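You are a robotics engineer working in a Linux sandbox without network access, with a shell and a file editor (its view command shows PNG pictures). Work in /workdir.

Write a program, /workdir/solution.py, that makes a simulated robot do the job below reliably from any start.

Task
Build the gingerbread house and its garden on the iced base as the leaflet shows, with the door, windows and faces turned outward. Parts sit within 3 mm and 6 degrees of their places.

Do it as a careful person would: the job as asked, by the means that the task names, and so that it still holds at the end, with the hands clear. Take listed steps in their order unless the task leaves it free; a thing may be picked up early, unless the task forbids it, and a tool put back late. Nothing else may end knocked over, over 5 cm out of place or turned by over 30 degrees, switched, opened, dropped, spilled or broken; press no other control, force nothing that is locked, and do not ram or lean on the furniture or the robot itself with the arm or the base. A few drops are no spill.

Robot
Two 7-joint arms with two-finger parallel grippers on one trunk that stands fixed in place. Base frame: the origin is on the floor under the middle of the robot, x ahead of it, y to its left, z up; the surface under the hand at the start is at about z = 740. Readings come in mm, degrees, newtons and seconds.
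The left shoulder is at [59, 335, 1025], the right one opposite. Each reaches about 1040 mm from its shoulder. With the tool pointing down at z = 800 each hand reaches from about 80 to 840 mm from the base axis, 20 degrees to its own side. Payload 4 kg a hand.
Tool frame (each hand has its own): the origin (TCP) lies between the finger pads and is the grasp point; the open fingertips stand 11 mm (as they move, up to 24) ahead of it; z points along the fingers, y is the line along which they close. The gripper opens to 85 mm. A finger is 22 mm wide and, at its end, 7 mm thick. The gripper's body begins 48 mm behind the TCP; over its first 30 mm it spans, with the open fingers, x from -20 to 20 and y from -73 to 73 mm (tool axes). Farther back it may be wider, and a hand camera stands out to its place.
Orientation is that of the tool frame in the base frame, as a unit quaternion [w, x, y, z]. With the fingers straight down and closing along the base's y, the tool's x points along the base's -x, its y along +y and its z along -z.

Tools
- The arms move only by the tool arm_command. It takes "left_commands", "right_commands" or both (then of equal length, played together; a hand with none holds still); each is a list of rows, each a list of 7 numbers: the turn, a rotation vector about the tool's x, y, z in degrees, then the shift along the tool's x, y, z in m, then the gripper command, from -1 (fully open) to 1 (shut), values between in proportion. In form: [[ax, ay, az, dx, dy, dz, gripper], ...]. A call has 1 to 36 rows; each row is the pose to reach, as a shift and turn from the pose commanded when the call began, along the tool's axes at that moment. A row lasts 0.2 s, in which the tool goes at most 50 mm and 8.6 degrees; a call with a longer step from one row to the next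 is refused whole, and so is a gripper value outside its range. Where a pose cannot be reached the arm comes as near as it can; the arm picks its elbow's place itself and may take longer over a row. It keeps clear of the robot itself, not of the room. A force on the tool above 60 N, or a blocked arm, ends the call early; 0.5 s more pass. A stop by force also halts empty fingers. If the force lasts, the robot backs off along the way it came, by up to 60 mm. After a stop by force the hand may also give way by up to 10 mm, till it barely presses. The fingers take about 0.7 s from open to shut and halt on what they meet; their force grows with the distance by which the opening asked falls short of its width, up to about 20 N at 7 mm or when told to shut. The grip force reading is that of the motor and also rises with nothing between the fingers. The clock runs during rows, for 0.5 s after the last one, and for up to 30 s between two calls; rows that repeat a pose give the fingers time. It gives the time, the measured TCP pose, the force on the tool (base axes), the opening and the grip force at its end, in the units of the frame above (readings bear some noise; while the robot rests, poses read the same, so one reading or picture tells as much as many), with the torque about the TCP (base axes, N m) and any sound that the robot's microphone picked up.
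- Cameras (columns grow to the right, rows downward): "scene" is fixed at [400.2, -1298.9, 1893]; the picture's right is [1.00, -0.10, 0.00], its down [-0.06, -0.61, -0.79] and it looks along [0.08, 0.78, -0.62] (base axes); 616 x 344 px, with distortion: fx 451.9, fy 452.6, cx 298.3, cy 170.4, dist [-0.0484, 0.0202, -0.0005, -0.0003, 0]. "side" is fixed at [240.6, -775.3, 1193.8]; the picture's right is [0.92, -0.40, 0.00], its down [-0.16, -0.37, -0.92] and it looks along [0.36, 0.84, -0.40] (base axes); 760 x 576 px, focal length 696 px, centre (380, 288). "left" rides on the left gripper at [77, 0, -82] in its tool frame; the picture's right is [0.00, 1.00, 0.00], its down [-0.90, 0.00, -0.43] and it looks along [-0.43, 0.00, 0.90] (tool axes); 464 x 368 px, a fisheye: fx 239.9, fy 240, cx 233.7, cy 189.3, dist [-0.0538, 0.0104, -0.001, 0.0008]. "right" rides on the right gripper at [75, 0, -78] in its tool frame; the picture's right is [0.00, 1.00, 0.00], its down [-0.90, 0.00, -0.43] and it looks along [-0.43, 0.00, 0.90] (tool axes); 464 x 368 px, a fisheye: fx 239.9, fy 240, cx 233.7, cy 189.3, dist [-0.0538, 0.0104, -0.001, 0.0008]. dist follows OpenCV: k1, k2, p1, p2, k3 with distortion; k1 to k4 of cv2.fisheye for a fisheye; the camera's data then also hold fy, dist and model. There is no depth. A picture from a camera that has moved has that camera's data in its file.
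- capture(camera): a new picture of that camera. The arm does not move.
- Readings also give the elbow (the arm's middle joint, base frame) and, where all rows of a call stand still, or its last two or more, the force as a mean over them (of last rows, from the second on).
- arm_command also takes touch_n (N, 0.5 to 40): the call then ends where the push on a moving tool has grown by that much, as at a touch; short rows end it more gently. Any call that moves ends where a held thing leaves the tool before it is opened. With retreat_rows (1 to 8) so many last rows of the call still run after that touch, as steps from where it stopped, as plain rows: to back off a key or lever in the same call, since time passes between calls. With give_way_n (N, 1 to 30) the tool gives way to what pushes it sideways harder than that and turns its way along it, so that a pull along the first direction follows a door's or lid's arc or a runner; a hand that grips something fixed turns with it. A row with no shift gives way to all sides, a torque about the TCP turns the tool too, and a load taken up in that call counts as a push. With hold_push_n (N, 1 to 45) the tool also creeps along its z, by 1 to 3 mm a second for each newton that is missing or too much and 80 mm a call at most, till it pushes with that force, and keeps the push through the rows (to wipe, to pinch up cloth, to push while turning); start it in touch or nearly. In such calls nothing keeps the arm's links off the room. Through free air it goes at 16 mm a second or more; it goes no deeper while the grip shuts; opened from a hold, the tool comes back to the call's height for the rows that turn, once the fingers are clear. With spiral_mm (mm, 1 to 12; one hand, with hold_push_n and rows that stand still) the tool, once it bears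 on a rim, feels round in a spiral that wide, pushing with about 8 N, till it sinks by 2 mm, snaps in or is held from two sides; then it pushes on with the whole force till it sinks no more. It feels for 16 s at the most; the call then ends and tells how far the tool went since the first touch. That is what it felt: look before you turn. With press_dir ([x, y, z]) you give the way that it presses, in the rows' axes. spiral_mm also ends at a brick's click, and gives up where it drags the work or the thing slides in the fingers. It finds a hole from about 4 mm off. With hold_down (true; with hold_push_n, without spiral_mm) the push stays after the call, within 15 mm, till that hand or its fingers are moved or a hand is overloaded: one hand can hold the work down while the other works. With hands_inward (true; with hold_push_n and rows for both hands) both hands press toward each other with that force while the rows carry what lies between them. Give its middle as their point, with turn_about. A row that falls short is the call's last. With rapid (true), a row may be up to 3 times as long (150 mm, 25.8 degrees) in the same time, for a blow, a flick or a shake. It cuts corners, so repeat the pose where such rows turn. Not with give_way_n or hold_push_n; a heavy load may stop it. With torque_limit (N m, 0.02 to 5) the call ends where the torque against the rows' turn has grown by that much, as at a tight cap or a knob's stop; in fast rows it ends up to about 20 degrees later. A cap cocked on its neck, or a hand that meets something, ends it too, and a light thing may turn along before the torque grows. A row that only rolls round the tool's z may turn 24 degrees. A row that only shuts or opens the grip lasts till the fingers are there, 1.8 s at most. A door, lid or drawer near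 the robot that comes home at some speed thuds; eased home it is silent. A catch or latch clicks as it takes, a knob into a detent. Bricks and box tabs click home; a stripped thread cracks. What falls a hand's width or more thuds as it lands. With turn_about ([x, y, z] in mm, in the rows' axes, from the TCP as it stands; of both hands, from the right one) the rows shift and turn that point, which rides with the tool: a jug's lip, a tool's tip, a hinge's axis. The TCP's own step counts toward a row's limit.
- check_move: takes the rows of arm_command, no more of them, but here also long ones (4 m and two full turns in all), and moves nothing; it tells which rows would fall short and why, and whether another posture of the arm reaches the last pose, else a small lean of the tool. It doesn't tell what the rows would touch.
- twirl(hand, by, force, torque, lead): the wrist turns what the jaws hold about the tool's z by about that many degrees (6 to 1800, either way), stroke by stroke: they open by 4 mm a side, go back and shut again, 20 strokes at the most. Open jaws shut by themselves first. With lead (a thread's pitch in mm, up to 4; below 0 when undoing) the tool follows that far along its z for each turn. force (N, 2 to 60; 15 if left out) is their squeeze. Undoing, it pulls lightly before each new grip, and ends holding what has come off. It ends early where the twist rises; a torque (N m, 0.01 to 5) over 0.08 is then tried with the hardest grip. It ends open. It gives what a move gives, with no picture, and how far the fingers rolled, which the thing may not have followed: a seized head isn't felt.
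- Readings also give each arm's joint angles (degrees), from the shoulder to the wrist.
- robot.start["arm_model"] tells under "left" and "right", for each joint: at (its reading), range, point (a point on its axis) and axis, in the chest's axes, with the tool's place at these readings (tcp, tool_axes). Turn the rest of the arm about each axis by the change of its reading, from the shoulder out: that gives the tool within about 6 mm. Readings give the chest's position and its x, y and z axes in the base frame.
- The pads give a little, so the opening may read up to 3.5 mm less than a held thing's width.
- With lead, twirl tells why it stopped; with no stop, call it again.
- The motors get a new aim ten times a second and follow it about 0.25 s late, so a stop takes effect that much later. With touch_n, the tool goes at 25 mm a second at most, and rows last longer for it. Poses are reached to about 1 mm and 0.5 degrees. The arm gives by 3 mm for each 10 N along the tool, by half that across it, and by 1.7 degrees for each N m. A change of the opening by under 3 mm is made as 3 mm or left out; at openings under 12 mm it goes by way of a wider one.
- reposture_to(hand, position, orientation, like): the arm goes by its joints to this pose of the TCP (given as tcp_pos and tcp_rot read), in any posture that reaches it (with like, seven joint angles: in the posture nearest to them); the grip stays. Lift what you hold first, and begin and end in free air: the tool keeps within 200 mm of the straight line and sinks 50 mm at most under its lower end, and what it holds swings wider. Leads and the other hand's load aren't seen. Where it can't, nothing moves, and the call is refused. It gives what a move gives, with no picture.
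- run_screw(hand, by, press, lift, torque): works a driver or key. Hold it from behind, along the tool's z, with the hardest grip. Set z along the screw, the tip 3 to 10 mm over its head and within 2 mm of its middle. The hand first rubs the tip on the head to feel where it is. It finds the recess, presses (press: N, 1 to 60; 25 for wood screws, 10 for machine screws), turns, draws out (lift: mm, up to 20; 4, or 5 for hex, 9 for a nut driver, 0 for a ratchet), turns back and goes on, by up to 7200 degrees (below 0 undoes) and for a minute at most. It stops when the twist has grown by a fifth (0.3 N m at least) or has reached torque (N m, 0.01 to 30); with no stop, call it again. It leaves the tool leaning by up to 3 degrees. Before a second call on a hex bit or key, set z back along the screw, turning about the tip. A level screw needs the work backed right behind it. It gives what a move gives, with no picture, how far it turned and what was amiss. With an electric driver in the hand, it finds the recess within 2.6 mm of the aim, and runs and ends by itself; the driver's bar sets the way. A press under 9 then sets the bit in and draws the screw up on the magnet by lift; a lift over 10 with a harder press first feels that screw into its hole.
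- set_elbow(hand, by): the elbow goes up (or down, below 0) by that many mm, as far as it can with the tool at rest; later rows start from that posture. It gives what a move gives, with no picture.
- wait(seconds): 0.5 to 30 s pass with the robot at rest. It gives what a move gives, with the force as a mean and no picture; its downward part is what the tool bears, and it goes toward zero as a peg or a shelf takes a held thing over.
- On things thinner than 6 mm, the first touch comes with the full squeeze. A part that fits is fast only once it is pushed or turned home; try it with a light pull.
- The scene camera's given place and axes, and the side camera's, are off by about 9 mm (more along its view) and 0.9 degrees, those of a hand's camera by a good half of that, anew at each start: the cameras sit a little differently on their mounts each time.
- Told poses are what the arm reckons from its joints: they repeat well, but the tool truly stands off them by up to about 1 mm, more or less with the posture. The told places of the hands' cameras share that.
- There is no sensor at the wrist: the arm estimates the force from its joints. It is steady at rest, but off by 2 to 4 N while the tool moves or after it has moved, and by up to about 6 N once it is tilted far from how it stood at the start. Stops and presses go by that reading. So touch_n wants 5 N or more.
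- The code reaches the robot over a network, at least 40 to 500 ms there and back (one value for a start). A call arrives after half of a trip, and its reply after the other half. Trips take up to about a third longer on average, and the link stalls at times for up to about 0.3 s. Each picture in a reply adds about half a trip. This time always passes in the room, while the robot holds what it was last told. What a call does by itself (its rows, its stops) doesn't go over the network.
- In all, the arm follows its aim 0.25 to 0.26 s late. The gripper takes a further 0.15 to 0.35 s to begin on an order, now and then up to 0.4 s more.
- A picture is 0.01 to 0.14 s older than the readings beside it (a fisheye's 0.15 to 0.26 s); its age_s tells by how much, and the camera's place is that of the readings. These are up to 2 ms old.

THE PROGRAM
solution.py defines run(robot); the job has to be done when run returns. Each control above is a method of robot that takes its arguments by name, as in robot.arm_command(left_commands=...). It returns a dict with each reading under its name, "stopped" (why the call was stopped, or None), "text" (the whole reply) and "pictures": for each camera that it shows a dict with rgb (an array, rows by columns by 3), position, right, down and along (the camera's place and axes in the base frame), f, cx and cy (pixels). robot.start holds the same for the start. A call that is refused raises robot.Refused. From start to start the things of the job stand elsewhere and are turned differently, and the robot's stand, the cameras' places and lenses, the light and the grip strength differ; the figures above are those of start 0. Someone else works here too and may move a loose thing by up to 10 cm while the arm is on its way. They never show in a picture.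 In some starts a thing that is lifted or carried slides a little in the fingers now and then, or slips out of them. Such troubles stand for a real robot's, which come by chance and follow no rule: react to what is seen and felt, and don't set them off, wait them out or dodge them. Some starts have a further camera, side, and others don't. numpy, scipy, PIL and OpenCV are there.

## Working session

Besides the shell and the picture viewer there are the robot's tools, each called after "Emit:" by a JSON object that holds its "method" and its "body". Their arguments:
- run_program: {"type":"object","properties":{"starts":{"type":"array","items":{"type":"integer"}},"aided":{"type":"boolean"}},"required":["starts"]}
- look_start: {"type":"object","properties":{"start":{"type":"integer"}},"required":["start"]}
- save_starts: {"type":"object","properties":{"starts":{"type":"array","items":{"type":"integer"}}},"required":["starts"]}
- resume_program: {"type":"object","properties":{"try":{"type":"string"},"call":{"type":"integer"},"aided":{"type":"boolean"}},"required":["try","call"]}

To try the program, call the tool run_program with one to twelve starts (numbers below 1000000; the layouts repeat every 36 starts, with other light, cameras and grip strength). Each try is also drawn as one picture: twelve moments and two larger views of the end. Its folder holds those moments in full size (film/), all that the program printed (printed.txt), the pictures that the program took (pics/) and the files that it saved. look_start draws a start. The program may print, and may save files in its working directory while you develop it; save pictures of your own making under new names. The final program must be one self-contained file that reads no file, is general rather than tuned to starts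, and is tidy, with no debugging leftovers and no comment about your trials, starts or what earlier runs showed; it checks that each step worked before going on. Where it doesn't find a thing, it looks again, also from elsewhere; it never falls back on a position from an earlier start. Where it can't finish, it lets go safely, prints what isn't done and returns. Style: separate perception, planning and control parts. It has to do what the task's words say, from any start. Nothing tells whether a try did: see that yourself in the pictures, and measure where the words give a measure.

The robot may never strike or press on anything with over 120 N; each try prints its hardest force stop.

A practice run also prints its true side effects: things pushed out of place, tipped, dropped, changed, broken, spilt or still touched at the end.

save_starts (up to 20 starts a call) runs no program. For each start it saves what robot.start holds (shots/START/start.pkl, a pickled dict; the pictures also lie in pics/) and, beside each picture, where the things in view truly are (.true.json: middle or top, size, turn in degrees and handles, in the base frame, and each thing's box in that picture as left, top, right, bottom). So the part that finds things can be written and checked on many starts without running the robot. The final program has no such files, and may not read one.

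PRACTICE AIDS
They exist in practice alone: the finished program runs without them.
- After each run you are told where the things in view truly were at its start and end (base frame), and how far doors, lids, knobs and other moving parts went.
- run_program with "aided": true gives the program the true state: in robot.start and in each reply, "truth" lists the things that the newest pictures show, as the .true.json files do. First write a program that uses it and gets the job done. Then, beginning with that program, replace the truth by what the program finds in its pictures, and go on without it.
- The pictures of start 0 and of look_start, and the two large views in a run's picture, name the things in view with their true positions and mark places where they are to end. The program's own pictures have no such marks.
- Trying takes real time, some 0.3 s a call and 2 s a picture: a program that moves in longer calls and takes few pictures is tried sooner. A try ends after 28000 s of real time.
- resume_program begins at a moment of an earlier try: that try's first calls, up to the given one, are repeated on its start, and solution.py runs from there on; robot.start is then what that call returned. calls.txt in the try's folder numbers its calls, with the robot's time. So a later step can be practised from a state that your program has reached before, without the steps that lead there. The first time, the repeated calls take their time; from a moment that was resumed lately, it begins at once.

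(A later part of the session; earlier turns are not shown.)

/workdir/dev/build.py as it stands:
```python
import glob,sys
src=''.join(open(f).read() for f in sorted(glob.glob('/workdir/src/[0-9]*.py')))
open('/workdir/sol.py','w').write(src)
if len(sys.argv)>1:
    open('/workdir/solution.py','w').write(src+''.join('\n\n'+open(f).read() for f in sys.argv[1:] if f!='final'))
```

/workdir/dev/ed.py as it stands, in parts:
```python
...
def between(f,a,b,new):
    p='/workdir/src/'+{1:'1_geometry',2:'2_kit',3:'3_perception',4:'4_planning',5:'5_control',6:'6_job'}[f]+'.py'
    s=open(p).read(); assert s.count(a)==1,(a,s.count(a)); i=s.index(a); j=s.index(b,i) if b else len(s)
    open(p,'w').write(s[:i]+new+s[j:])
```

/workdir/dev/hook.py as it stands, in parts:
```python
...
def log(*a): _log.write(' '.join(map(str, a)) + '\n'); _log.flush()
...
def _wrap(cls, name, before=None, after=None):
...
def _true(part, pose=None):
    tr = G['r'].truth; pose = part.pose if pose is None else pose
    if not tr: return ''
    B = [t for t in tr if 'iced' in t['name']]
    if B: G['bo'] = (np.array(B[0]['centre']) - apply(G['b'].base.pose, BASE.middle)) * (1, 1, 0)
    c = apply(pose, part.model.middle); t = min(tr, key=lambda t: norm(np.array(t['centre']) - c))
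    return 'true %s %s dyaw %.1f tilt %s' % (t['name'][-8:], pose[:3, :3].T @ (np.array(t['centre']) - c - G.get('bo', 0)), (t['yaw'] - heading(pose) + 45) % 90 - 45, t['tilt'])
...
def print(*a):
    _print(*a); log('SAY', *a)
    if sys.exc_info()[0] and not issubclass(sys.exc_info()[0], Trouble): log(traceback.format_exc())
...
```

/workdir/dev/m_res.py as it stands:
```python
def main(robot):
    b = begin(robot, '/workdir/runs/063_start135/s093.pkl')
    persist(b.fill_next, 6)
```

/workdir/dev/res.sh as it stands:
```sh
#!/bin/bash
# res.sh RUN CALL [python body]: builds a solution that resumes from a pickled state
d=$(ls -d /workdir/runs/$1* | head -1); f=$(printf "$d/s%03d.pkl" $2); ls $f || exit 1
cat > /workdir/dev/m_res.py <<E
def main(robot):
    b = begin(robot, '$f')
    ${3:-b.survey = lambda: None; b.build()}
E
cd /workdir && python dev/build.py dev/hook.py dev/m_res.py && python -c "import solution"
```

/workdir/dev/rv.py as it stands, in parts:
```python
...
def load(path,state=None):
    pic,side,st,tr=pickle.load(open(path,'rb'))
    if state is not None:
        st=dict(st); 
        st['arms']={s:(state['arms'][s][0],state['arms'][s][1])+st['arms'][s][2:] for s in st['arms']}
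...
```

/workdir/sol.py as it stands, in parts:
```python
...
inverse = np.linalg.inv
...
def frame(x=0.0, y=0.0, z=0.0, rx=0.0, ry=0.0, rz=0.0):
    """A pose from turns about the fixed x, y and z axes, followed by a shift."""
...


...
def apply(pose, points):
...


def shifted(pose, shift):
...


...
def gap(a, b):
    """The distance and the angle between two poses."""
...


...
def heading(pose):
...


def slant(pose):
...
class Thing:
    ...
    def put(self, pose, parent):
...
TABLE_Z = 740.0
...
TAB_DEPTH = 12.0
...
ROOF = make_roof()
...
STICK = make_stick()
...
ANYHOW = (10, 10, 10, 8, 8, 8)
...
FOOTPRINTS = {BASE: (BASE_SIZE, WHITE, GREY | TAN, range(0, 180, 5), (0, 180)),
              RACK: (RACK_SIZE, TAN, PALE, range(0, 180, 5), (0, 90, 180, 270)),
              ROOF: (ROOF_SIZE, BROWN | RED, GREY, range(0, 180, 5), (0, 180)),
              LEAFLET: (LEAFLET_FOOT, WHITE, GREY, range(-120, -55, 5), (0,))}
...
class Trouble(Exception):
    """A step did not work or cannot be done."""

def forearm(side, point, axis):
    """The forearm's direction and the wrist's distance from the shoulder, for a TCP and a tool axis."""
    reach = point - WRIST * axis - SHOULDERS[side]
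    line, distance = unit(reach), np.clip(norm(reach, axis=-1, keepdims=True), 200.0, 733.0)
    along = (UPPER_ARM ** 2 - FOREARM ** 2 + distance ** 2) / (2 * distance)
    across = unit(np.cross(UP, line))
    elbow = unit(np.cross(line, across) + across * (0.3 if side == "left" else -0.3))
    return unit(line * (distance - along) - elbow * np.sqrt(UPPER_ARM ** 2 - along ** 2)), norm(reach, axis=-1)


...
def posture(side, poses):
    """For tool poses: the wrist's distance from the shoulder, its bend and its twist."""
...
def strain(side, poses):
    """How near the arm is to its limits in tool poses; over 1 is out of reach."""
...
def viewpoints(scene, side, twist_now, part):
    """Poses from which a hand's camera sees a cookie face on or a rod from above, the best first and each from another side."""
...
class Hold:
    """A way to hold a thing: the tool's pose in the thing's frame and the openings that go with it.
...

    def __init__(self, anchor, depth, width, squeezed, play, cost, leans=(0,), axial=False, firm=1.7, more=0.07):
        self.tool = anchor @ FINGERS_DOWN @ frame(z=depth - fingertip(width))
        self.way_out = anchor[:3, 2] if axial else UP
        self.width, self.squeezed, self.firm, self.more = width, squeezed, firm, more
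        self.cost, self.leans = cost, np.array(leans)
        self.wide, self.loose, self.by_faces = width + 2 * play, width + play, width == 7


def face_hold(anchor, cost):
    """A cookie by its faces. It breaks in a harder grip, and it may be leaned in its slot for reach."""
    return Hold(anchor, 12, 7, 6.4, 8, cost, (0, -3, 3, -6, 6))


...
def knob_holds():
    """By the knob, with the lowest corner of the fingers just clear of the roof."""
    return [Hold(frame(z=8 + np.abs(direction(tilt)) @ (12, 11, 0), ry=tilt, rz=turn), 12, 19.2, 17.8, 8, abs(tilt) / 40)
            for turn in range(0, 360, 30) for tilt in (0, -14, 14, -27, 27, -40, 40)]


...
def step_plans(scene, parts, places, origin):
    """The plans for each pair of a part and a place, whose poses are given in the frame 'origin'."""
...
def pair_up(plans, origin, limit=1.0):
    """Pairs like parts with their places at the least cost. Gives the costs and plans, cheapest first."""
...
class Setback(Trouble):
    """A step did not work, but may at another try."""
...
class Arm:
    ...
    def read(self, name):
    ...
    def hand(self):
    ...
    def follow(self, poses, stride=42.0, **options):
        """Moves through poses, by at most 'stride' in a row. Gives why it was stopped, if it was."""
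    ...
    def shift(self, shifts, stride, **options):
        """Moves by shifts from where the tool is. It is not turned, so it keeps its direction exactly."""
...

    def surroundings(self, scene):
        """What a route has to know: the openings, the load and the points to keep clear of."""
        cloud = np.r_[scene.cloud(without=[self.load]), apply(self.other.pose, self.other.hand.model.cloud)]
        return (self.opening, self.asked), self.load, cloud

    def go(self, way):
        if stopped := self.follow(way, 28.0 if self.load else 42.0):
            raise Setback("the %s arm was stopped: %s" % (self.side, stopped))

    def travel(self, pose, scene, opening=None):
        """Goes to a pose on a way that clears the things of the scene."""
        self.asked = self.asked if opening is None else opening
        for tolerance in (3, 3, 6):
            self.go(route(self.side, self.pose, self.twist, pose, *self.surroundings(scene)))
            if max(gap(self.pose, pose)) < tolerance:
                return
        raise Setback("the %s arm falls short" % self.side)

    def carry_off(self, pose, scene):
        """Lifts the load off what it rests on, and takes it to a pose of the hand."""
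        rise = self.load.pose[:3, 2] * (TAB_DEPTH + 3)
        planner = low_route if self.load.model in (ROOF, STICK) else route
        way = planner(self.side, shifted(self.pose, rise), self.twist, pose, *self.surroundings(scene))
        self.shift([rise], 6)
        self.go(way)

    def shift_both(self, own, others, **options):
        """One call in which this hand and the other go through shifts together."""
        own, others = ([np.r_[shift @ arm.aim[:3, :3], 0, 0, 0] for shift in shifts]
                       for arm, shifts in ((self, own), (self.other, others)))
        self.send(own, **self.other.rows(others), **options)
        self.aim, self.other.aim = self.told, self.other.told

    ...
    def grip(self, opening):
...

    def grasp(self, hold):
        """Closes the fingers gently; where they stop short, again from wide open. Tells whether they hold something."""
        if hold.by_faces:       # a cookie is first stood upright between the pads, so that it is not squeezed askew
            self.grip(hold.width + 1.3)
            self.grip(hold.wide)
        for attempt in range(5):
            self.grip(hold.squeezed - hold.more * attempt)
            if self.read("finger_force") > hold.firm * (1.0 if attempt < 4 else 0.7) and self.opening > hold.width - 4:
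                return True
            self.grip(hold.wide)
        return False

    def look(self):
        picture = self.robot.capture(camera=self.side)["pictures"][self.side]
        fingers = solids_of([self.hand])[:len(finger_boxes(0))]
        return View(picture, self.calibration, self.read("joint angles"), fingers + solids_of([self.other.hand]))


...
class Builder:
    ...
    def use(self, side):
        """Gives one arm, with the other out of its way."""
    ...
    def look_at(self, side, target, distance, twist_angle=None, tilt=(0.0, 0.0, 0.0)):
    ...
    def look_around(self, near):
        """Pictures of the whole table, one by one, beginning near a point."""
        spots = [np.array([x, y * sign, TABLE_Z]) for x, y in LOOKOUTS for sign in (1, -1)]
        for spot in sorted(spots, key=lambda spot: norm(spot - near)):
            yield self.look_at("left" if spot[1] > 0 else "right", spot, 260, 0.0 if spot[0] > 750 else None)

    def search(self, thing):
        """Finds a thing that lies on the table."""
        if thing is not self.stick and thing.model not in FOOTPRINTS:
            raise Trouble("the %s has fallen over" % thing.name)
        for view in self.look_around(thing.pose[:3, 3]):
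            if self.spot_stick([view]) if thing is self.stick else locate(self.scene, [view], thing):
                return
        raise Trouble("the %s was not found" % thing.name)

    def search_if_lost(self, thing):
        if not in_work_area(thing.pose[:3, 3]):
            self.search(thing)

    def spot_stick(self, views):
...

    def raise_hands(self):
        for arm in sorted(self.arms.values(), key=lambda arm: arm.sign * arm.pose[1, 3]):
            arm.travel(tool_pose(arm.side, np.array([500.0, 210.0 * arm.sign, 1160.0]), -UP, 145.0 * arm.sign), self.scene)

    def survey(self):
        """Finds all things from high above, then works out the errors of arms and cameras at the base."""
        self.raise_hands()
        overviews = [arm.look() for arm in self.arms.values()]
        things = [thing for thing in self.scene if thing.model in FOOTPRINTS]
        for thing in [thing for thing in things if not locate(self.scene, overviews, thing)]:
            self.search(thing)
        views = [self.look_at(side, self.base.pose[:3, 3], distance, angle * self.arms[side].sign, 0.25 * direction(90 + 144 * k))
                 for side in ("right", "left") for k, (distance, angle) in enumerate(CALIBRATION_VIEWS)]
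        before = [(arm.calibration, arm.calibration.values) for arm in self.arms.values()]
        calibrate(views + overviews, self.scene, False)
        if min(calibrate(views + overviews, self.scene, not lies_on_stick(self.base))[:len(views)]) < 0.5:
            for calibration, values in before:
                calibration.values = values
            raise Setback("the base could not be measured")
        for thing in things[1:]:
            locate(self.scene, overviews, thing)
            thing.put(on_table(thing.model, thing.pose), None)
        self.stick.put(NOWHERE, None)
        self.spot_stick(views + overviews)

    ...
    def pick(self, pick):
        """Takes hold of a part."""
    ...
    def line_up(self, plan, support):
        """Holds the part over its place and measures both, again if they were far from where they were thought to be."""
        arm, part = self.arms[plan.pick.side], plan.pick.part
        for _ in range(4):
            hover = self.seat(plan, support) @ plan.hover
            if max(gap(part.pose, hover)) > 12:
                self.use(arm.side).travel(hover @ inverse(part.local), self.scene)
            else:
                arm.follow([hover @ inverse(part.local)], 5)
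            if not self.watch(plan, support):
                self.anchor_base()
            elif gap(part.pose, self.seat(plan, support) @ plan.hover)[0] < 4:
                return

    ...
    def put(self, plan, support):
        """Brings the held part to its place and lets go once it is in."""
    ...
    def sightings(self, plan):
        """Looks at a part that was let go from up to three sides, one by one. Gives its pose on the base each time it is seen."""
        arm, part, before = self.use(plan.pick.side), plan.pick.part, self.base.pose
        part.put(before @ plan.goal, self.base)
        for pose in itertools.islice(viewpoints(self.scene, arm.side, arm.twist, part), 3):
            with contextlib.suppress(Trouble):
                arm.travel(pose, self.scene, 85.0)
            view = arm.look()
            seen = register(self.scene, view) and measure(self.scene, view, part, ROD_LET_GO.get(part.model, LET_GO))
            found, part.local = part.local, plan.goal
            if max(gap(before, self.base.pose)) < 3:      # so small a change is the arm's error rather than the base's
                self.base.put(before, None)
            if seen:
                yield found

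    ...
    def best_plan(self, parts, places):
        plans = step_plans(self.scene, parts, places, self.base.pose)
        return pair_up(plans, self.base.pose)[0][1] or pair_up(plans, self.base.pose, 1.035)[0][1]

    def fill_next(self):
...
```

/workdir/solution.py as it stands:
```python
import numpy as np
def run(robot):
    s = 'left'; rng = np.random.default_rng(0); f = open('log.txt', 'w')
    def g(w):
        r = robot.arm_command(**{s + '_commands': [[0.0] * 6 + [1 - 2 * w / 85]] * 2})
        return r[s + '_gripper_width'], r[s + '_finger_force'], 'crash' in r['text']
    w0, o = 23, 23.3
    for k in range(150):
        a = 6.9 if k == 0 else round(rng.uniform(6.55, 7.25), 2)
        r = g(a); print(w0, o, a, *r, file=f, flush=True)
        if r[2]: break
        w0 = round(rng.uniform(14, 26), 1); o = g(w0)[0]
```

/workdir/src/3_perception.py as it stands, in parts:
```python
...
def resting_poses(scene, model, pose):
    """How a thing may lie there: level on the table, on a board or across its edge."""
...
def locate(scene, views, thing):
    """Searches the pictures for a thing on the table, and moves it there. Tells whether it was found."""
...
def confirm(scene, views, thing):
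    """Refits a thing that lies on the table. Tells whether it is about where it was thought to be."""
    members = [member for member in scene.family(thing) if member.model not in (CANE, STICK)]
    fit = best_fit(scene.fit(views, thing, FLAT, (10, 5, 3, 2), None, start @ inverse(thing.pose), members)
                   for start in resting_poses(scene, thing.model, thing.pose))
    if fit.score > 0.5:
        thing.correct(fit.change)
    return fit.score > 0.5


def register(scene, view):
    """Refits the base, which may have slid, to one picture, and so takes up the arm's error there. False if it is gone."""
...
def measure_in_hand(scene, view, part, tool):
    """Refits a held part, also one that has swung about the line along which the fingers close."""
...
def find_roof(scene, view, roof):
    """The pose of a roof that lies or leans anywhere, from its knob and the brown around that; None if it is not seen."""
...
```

```bash
cd /workdir && cat > dev/ed40.py <<'E'
from dev.ed import sub, between
# cookie grip
sub(4, 'firm=1.7, more=0.07):', 'firm=1.7, more=0.08):')
sub(4, 'return Hold(anchor, 12, 7, 6.4, 8, cost, (0, -3, 3, -6, 6))', 'return Hold(anchor, 12, 7, 6.8, 8, cost, (0, -3, 3, -6, 6))')
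sub(4, '12, 19.2, 17.8, 8, abs(tilt) / 40)\n', '12, 19.2, 17.8, 8, abs(tilt) / 40,\n                 firm=3.5, more=0.15)\n')
between(5, '    def grasp(self, hold):', '    def look(self):', '''    def grasp(self, hold):
        """Closes the fingers gently; while the grip is weak, again from wide open and a little farther. Tells whether it holds."""
        for attempt in range(10):
            self.grip(hold.squeezed - hold.more * attempt)
            if self.read("finger_force") > hold.firm * (1.0 if attempt < 7 else 0.7) and self.opening > hold.width - 4:
                return True
            missed = self.opening < hold.width - 1.5
            self.grip(hold.wide)
            if missed:
                break
        return False

''')
# roof search
between(6, '    def search(self, thing):', '    def search_if_lost(self, thing):', '''    def views_of(self, arm, part, count):
        """Pictures of a part from several sides, one by one."""
        for pose in itertools.islice(viewpoints(self.scene, arm.side, arm.twist, part), count):
            with contextlib.suppress(Trouble):
                arm.travel(pose, self.scene, 85.0)
            yield arm.look()

    def search(self, thing):
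        """Finds a thing that lies on the table."""
        if thing is not self.stick and thing.model not in FOOTPRINTS:
            raise Trouble("the %s has fallen over" % thing.name)
        for view in self.look_around(thing.pose[:3, 3]):
            if (self.spot_stick([view]) if thing is self.stick else self.spot_roof(view, thing) if thing.model is ROOF
                    else locate(self.scene, [view], thing)):
                return
        raise Trouble("the %s was not found" % thing.name)

''')
sub(6, '    def raise_hands(self):', '''    def spot_roof(self, view, roof):
        """Looks for a roof in a picture, and measures it from two more sides if it is there."""
        before, pose = roof.pose, find_roof(self.scene, view, roof)
        if pose is None:
            return False
        roof.put(pose, None)
        views = [view, *self.views_of(self.use(nearer_side(pose[:3, 3])), roof, 2)]
        fit = self.scene.fit(views, roof, ANYHOW, (10, 5, 3, 2))
        roof.put(fit.change @ pose if fit.score > 0.5 else before, None)
        return fit.score > 0.5

    def raise_hands(self):''')
sub(6, 'yield self.look_at("left" if spot[1] > 0 else "right", spot,', 'yield self.look_at(nearer_side(spot), spot,')
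sub(4, 'def forearm(side, point, axis):', '''def nearer_side(point):
    return "left" if point[1] > 0 else "right"


def forearm(side, point, axis):''')
sub(6, 'for thing in [thing for thing in things if not locate(self.scene, overviews, thing)]:', 'for thing in [thing for thing in things if not locate(self.scene, overviews, thing) and thing.model is not ROOF]:')
sub(6, '''            locate(self.scene, overviews, thing)
            thing.put(on_table''', '''            locate(self.scene, overviews, thing)
            self.search_if_lost(thing)
            thing.put(on_table''')
sub(6, '''        for pose in itertools.islice(viewpoints(self.scene, arm.side, arm.twist, part), 3):
            with contextlib.suppress(Trouble):
                arm.travel(pose, self.scene, 85.0)
            view = arm.look()
            seen = register''', '''        for view in self.views_of(arm, part, 3):
            seen = register''')
sub(3, '''                   for start in resting_poses(scene, thing.model, thing.pose))
    if fit.score > 0.5:''', '''                   for start in resting_poses(scene, thing.model, thing.pose) + [thing.pose] * (thing.model is ROOF))
    if fit.score > 0.5:''')
sub(6, '''        plans = step_plans(self.scene, parts, places, self.base.pose)
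        return pair_up(plans, self.base.pose)[0][1] or pair_up(plans, self.base.pose, 1.035)[0][1]
''', '''        """The plan to begin with, or None. A part that has fallen onto something may be in the way, so it goes first."""
        plans = step_plans(self.scene, parts, places, self.base.pose)
        found = [plan for limit in (1.0, 1.035) for _, plan in pair_up(plans, self.base.pose, limit) if plan]
        return max(found, key=lambda plan: plan.pick.part.parent is None and plan.pick.part.pose[2, 3] > TABLE_Z + 4, default=None)
''')
# put back low
sub(6, '''            if max(gap(part.pose, hover)) > 12:
                self.use''', '''            if strain(arm.side, hover @ inverse(part.local)) > 1.08:
                raise Setback("the %s has slid too far in the hand" % part.name)
            if max(gap(part.pose, hover)) > 12:
                self.use''')
between(5, '    def go(self, way):', '    def shift_both(', '''    def go(self, way):
        if stopped := self.follow(way, 28.0 if self.load else 42.0):
            raise Setback("the %s arm was stopped: %s" % (self.side, stopped))

    def way(self, start, end, scene):
        """A way for the hand that clears the things of the scene and the other hand."""
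        cloud = np.r_[scene.cloud(without=[self.load]), apply(self.other.pose, self.other.hand.model.cloud)]
        planner = low_route if self.load and self.load.model in (ROOF, STICK) and gap(start, end)[0] > 40 else route
        return planner(self.side, start, self.twist, end, (self.opening, self.asked), self.load, cloud)

    def travel(self, pose, scene, opening=None):
        self.asked = self.asked if opening is None else opening
        for tolerance in (3, 3, 6):
            self.go(self.way(self.pose, pose, scene))
            if max(gap(self.pose, pose)) < tolerance:
                return
        raise Setback("the %s arm falls short" % self.side)

    def carry_off(self, pose, scene):
        """Lifts the load off what it rests on, and takes it to a pose of the hand."""
        rise = self.load.pose[:3, 2] * (TAB_DEPTH + 3)
        way = self.way(shifted(self.pose, rise), pose, scene)
        self.shift([rise], 6)
        self.go(way)

''')
between(5, '    def surroundings(self, scene):', '    def go(self, way):', '')
E
python -m dev.ed40 && python dev/build.py && grep -n "surroundings" src/*.py; python - <<'E'
from dev.rv import *
b,v,tr=load('runs/071_start139/v191.pkl'); a=b.arms['left']; part=a.load
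print('before',strain('left',a.pose), posture('left',a.pose))
register(b.scene,v); measure_in_hand(b.scene,v,part,a.pose)
pl=[p for s in b.steps for p in s if p.name=='left roof'][0]
hover=b.base.pose@pl.poses[0]@pl.release@frame(z=24)
t=hover@inverse(part.local); print(strain('left',t),posture('left',t))
E
grep -h -A6 "^PUT.*roof" runs/0[5-7]*/log.txt | grep "measured" | grep -o "tilt [0-9]*" | sort | uniq -c
```

```text
before 0.9144115496873112 (np.float64(710.0805482418399), np.float64(87.64975968952865), np.float64(-13.286178932931948))
1.276838571863828 (np.float64(777.491974366672), np.float64(110.15711924502915), np.float64(-9.951861391318984))
      2 tilt 0
      1 tilt 27
      1 tilt 37
      2 tilt 39
     60 tilt 40
```

```bash
cd /workdir && cat > dev/v2s.py <<'E'
import pickle,sys
d,n=sys.argv[1:3]; pickle.dump(pickle.load(open('runs/%s/v%s.pkl'%(d,n),'rb'))[2],open('runs/%s/s%s.pkl'%(d,n),'wb'))
E
python dev/v2s.py 071_start142 131 && cat >> dev/hook.py <<'E'
_wrap(globals(), 'find_roof', after=lambda r, scene, view, roof: log('  find_roof', None if r is None else (r[:3, 3], round(heading(r), 1), round(slant(r), 1), _true(roof, r))))
_wrap(Builder, 'spot_roof', after=lambda r, b, view, roof: r and log('  spot_roof', roof.pose[:3, 3], round(slant(roof.pose), 1), _true(roof)))
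E
dev/res.sh 071_start142 131 "b.search(b.scene['first roof']); [persist(b.fill_next, 6) for _ in range(4)]; b.raise_hands()"
```

```text
/workdir/runs/071_start142/s131.pkl
```

Emit:
{"method": "resume_program", "body": {"try": "runs/071_start142", "call": 131, "aided": true}}

```text
start 142: the program ran to its end; ended at 521 s after 82 calls; force stops 0; side effects: none; picture: runs/075_start142/film.png
truly, at the start (base frame, mm): iced gingerbread base middle [450.0, 48.0, 748.0], turned 13.0 degrees; gingerbread wall middle [607.0, 362.0, 783.0], turned -105.0 degrees; gingerbread wall middle [653.0, 350.0, 783.0], turned -105.0 degrees; gingerbread door gable middle [699.0, 337.0, 813.0], turned -105.0 degrees; gingerbread window gable middle [746.0, 324.0, 813.0], turned -105.0 degrees; gingerbread fence middle [648.0, -235.0, 770.0], turned -94.0 degrees; gingerbread fence middle [640.0, -339.0, 770.0], turned -94.0 degrees; gingerbread man middle [714.0, -222.0, 787.0], turned -94.0 degrees; snowman cookie middle [709.0, -297.0, 781.0], turned -94.0 degrees; forked tree cookie middle [778.0, -245.0, 790.0], turned -94.0 degrees; pointed tree cookie middle [770.0, -348.0, 794.0], turned -94.0 degrees; gingerbread roof middle [408.0, 343.0, 753.0], turned -120.0 degrees; candy cane middle [683.0, -374.0, 784.0], turned -94.0 degrees; gingerbread roof middle [483.0, -253.0, 753.0], turned 66.0 degrees; candy cane middle [723.0, -377.0, 784.0], turned -94.0 degrees; peppermint stick middle [614.0, -46.0, 745.0], turned 132.0 degrees
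truly, at the end (base frame, mm): iced gingerbread base middle [450.0, 48.0, 748.0], turned 13.0 degrees; gingerbread wall middle [364.0, 64.0, 793.0], turned -77.0 degrees; gingerbread wall middle [461.0, 87.0, 793.0], turned 103.0 degrees; gingerbread door gable middle [424.0, 27.0, 811.0], turned 13.0 degrees; gingerbread window gable middle [402.0, 124.0, 811.0], turned -167.0 degrees; gingerbread fence middle [648.0, -235.0, 770.0], turned -94.0 degrees; gingerbread fence middle [640.0, -339.0, 770.0], turned -94.0 degrees; gingerbread man middle [505.0, -14.0, 785.0], turned 13.0 degrees; snowman cookie middle [560.0, 37.0, 779.0], turned 13.0 degrees; forked tree cookie middle [778.0, -245.0, 790.0], turned -94.0 degrees; pointed tree cookie middle [770.0, -348.0, 794.0], turned -94.0 degrees; gingerbread roof middle [365.0, 65.0, 854.0], turned -167.0 degrees; candy cane middle [683.0, -375.0, 784.0], turned -94.0 degrees; gingerbread roof middle [461.0, 86.0, 854.0], turned 13.0 degrees; candy cane middle [723.0, -378.0, 784.0], turned -94.0 degrees; peppermint stick middle [716.0, 81.0, 745.0], turned 0.0 degrees
```

```bash
cd /workdir; grep "roof\|grip\|PICK\|SAY\|!!" runs/075_start142/log.txt | cut -c1-170 | head -60
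```

```text
  find_roof None
  find_roof (array([514.65,  99.25, 788.23]), 12.5, 40.8, 'true ead roof [-1.5   0.    2.25] dyaw 0.5 tilt 41')
  spot_roof [514.18  99.46 789.57] 41.3 true ead roof [-0.42 -0.34  1.51] dyaw 0.6 tilt 41
PICK first roof left call 139 cost 0.4 lean 0 hold [ -1.48   2.56  34.16 -14.65   8.46 119.3 ] cpu 10
  grip 144 left 17.8 19.6 4.9
PUT right roof call 146
    measured True first roof true ead roof [0.22 0.62 1.08] dyaw -0.2 tilt 39
    measured True first roof true ead roof [0.93 0.36 2.08] dyaw 0.6 tilt 41
  grip 152 left 27.2 27.6 0.0
    measured True first roof true ead roof [ 0.16 -0.11  2.69] dyaw 0.6 tilt 40
  DONE right roof True est [-0.1 -0.1 -1.4  0.   0.1  0.1] true ead roof [ 0.08 -0.21  1.33] dyaw 0.7 tilt 40
PICK second roof left call 155 cost 0.9 lean 0 hold [ -4.8    2.77  34.57  -7.07 -26.38 -29.44] cpu 18
  grip 160 left 17.8 19.6 5.0
PUT left roof call 162
    measured True second roof true ead roof [-0.27  0.15  1.24] dyaw 0.3 tilt 40
    measured True second roof true ead roof [-0.54  0.6   1.33] dyaw 0.3 tilt 40
  grip 168 left 27.2 27.2 0.0
    measured True second roof true ead roof [-0.7   0.31  1.75] dyaw 0.5 tilt 40
  DONE left roof True est [ 0.9 -0.2 -0.1  0.2  1.   0.1] true ead roof [0.47 0.11 1.65] dyaw 0.6 tilt 40
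PICK gingerbread man right call 171 cost 0.4 lean 0 hold [  2.57  -0.    69.11  18.82   0.   179.01] cpu 47
  grip 177 right 6.8 6.8 0.7
  grip 178 right 23 22.8 0.1
  grip 179 right 6.72 6.8 2.8
  grip 187 right 15 14.8 0.1
PICK snowman right call 190 cost 0.0 lean 0 hold [  0.    -0.    59.38   0.    -0.   180.  ] cpu 50
  grip 195 right 6.8 6.8 0.1
  grip 196 right 23 22.8 0.1
  grip 197 right 6.72 6.8 2.3
  grip 205 right 15 14.8 0.0
```

```bash
cd /workdir && dev/res.sh 071_start142 131 "b.search(b.scene['first roof']); dropping(b, [0, 0.93, 0.85, 0.7, 0.55]); [persist(b.fill_next, 10) for _ in range(2)]; b.raise_hands()"
```

```text
/workdir/runs/071_start142/s131.pkl
```

Emit:
{"method": "resume_program", "body": {"try": "runs/071_start142", "call": 131, "aided": true}}

```text
start 142: the program ran to its end; ended at 443 s after 43 calls; force stops 0; side effects: none; picture: runs/076_start142/film.png
truly, at the start (base frame, mm): iced gingerbread base middle [450.0, 48.0, 748.0], turned 13.0 degrees; gingerbread wall middle [607.0, 362.0, 783.0], turned -105.0 degrees; gingerbread wall middle [653.0, 350.0, 783.0], turned -105.0 degrees; gingerbread door gable middle [699.0, 337.0, 813.0], turned -105.0 degrees; gingerbread window gable middle [746.0, 324.0, 813.0], turned -105.0 degrees; gingerbread fence middle [648.0, -235.0, 770.0], turned -94.0 degrees; gingerbread fence middle [640.0, -339.0, 770.0], turned -94.0 degrees; gingerbread man middle [714.0, -222.0, 787.0], turned -94.0 degrees; snowman cookie middle [709.0, -297.0, 781.0], turned -94.0 degrees; forked tree cookie middle [778.0, -245.0, 790.0], turned -94.0 degrees; pointed tree cookie middle [770.0, -348.0, 794.0], turned -94.0 degrees; gingerbread roof middle [408.0,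 343.0, 753.0], turned -120.0 degrees; candy cane middle [683.0, -374.0, 784.0], turned -94.0 degrees; gingerbread roof middle [483.0, -253.0, 753.0], turned 66.0 degrees; candy cane middle [723.0, -377.0, 784.0], turned -94.0 degrees; peppermint stick middle [614.0, -46.0, 745.0], turned 132.0 degrees
truly, at the end (base frame, mm): iced gingerbread base middle [450.0, 48.0, 748.0], turned 13.0 degrees; gingerbread wall middle [364.0, 64.0, 793.0], turned -77.0 degrees; gingerbread wall middle [461.0, 87.0, 793.0], turned 103.0 degrees; gingerbread door gable middle [424.0, 27.0, 811.0], turned 13.0 degrees; gingerbread window gable middle [402.0, 124.0, 811.0], turned -167.0 degrees; gingerbread fence middle [648.0, -235.0, 770.0], turned -94.0 degrees; gingerbread fence middle [640.0, -339.0, 770.0], turned -94.0 degrees; gingerbread man middle [714.0, -222.0, 787.0], turned -94.0 degrees; snowman cookie middle [709.0, -297.0, 781.0], turned -94.0 degrees; forked tree cookie middle [778.0, -245.0, 790.0], turned -94.0 degrees; pointed tree cookie middle [770.0, -348.0, 794.0], turned -94.0 degrees; gingerbread roof middle [365.0, 65.0, 854.0], turned -167.0 degrees; candy cane middle [683.0, -374.0, 784.0], turned -94.0 degrees; gingerbread roof middle [461.0, 86.0, 854.0], turned 13.0 degrees; candy cane middle [723.0, -377.0, 784.0], turned -94.0 degrees; peppermint stick middle [716.0, 81.0, 745.0], turned 0.0 degrees
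```

```bash
cd /workdir; grep "roof\|DROP\|PICK\|SAY\|!!\|Error" runs/076_start142/log.txt | grep -v "measured\|text" | cut -c1-170 | head -60
```

```text
  find_roof None
  find_roof (array([514.64,  99.  , 787.89]), 12.6, 40.8, 'true ead roof [-1.66  0.25  2.56] dyaw 0.4 tilt 41')
  spot_roof [514.25  99.42 789.35] 41.0 true ead roof [-0.55 -0.27  1.64] dyaw 0.6 tilt 41
PICK first roof left call 139 cost 0.3 lean 0 hold [ -1.48   2.56  34.16 -14.65   8.46 119.3 ] cpu 10
PUT right roof call 146
  DONE right roof True est [-0.   0.  -1.   0.1 -0.   0. ] true ead roof [ 0.08 -0.22  1.33] dyaw 0.7 tilt 40
PICK second roof left call 155 cost 0.9 lean 0 hold [ -4.8    2.77  34.57  -7.07 -26.38 -29.44] cpu 17
PUT left roof call 162
  DONE left roof True est [ 0.9  0.1 -0.2  0.1  1.   0. ] true ead roof [0.47 0.1  1.65] dyaw 0.6 tilt 40
```

```bash
cd /workdir && dev/res.sh 071_start142 131 "b.search(b.scene['first roof']); persist(b.fill_next, 10); dropping(b, [0.95, 0.8, 0.6, 0.4]); persist(b.fill_next, 10); b.raise_hands()"
```

```text
/workdir/runs/071_start142/s131.pkl
```

Emit:
{"method": "resume_program", "body": {"try": "runs/071_start142", "call": 131, "aided": true}}

```text
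start 142: the program ran to its end; ended at 450 s after 44 calls; force stops 0; side effects: none; picture: runs/077_start142/film.png
truly, at the start (base frame, mm): iced gingerbread base middle [450.0, 48.0, 748.0], turned 13.0 degrees; gingerbread wall middle [607.0, 362.0, 783.0], turned -105.0 degrees; gingerbread wall middle [653.0, 350.0, 783.0], turned -105.0 degrees; gingerbread door gable middle [699.0, 337.0, 813.0], turned -105.0 degrees; gingerbread window gable middle [746.0, 324.0, 813.0], turned -105.0 degrees; gingerbread fence middle [648.0, -235.0, 770.0], turned -94.0 degrees; gingerbread fence middle [640.0, -339.0, 770.0], turned -94.0 degrees; gingerbread man middle [714.0, -222.0, 787.0], turned -94.0 degrees; snowman cookie middle [709.0, -297.0, 781.0], turned -94.0 degrees; forked tree cookie middle [778.0, -245.0, 790.0], turned -94.0 degrees; pointed tree cookie middle [770.0, -348.0, 794.0], turned -94.0 degrees; gingerbread roof middle [408.0, 343.0, 753.0], turned -120.0 degrees; candy cane middle [683.0, -374.0, 784.0], turned -94.0 degrees; gingerbread roof middle [483.0, -253.0, 753.0], turned 66.0 degrees; candy cane middle [723.0, -377.0, 784.0], turned -94.0 degrees; peppermint stick middle [614.0, -46.0, 745.0], turned 132.0 degrees
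truly, at the end (base frame, mm): iced gingerbread base middle [450.0, 48.0, 748.0], turned 13.0 degrees; gingerbread wall middle [364.0, 64.0, 793.0], turned -77.0 degrees; gingerbread wall middle [461.0, 87.0, 793.0], turned 103.0 degrees; gingerbread door gable middle [424.0, 27.0, 811.0], turned 13.0 degrees; gingerbread window gable middle [402.0, 124.0, 811.0], turned -167.0 degrees; gingerbread fence middle [648.0, -235.0, 770.0], turned -94.0 degrees; gingerbread fence middle [640.0, -339.0, 770.0], turned -94.0 degrees; gingerbread man middle [714.0, -222.0, 787.0], turned -94.0 degrees; snowman cookie middle [709.0, -297.0, 781.0], turned -94.0 degrees; forked tree cookie middle [778.0, -245.0, 790.0], turned -94.0 degrees; pointed tree cookie middle [770.0, -348.0, 794.0], turned -94.0 degrees; gingerbread roof middle [321.0, 74.0, 807.0], turned -167.0 degrees; candy cane middle [683.0, -374.0, 784.0], turned -94.0 degrees; gingerbread roof middle [461.0, 86.0, 854.0], turned 13.0 degrees; candy cane middle [723.0, -377.0, 784.0], turned -94.0 degrees; peppermint stick middle [716.0, 81.0, 745.0], turned 0.0 degrees
Setback: the second roof slipped out of the hand.
Setback: the left roof is out of reach.
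Setback: the left roof is out of reach.
Setback: the left roof is out of reach.
Setback: the left roof is out of reach.
Setback: the left roof is out of reach.
Setback: the left roof is out of reach.
Setback: the left roof is out of reach.
Setback: the left roof is out of reach.
Setback: the left roof is out of reach.
     ~~~~~~~^^^^^^^^^^^^^^^^^
  File "solution.py", line 1880, in persist
    raise Trouble(reason)
<run_path>.Trouble: the left roof is out of reach
```

```bash
cd /workdir; grep "roof\|DROP\|PICK\|SAY\|!!\|Error" runs/077_start142/log.txt | grep -v "measured\|text" | cut -c1-170 | tail -n +7 | head -60
```

```text
PICK second roof left call 155 cost 0.9 lean 0 hold [ -4.8    2.77  34.57  -7.07 -26.38 -29.44] cpu 13
DROP at [358.59  74.4  862.54] 40
  find_roof None
  find_roof (array([333.94,  76.74, 800.85]), -167.2, 60.0, 'true ead roof [0.93 0.87 1.87] dyaw 0.2 tilt 60')
  spot_roof [333.08  76.2  800.38] 60.2 true ead roof [-0.02  0.41  1.29] dyaw 0.1 tilt 60
SAY Setback: the second roof slipped out of the hand.
SAY Setback: the left roof is out of reach.
SAY Setback: the left roof is out of reach.
SAY Setback: the left roof is out of reach.
SAY Setback: the left roof is out of reach.
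SAY Setback: the left roof is out of reach.
SAY Setback: the left roof is out of reach.
SAY Setback: the left roof is out of reach.
SAY Setback: the left roof is out of reach.
SAY Setback: the left roof is out of reach.
    b.search(b.scene['first roof']); persist(b.fill_next, 10); dropping(b, [0.95, 0.8, 0.6, 0.4]); persist(b.fill_next, 10); b.raise_hands()
<run_path>.Trouble: the left roof is out of reach
```

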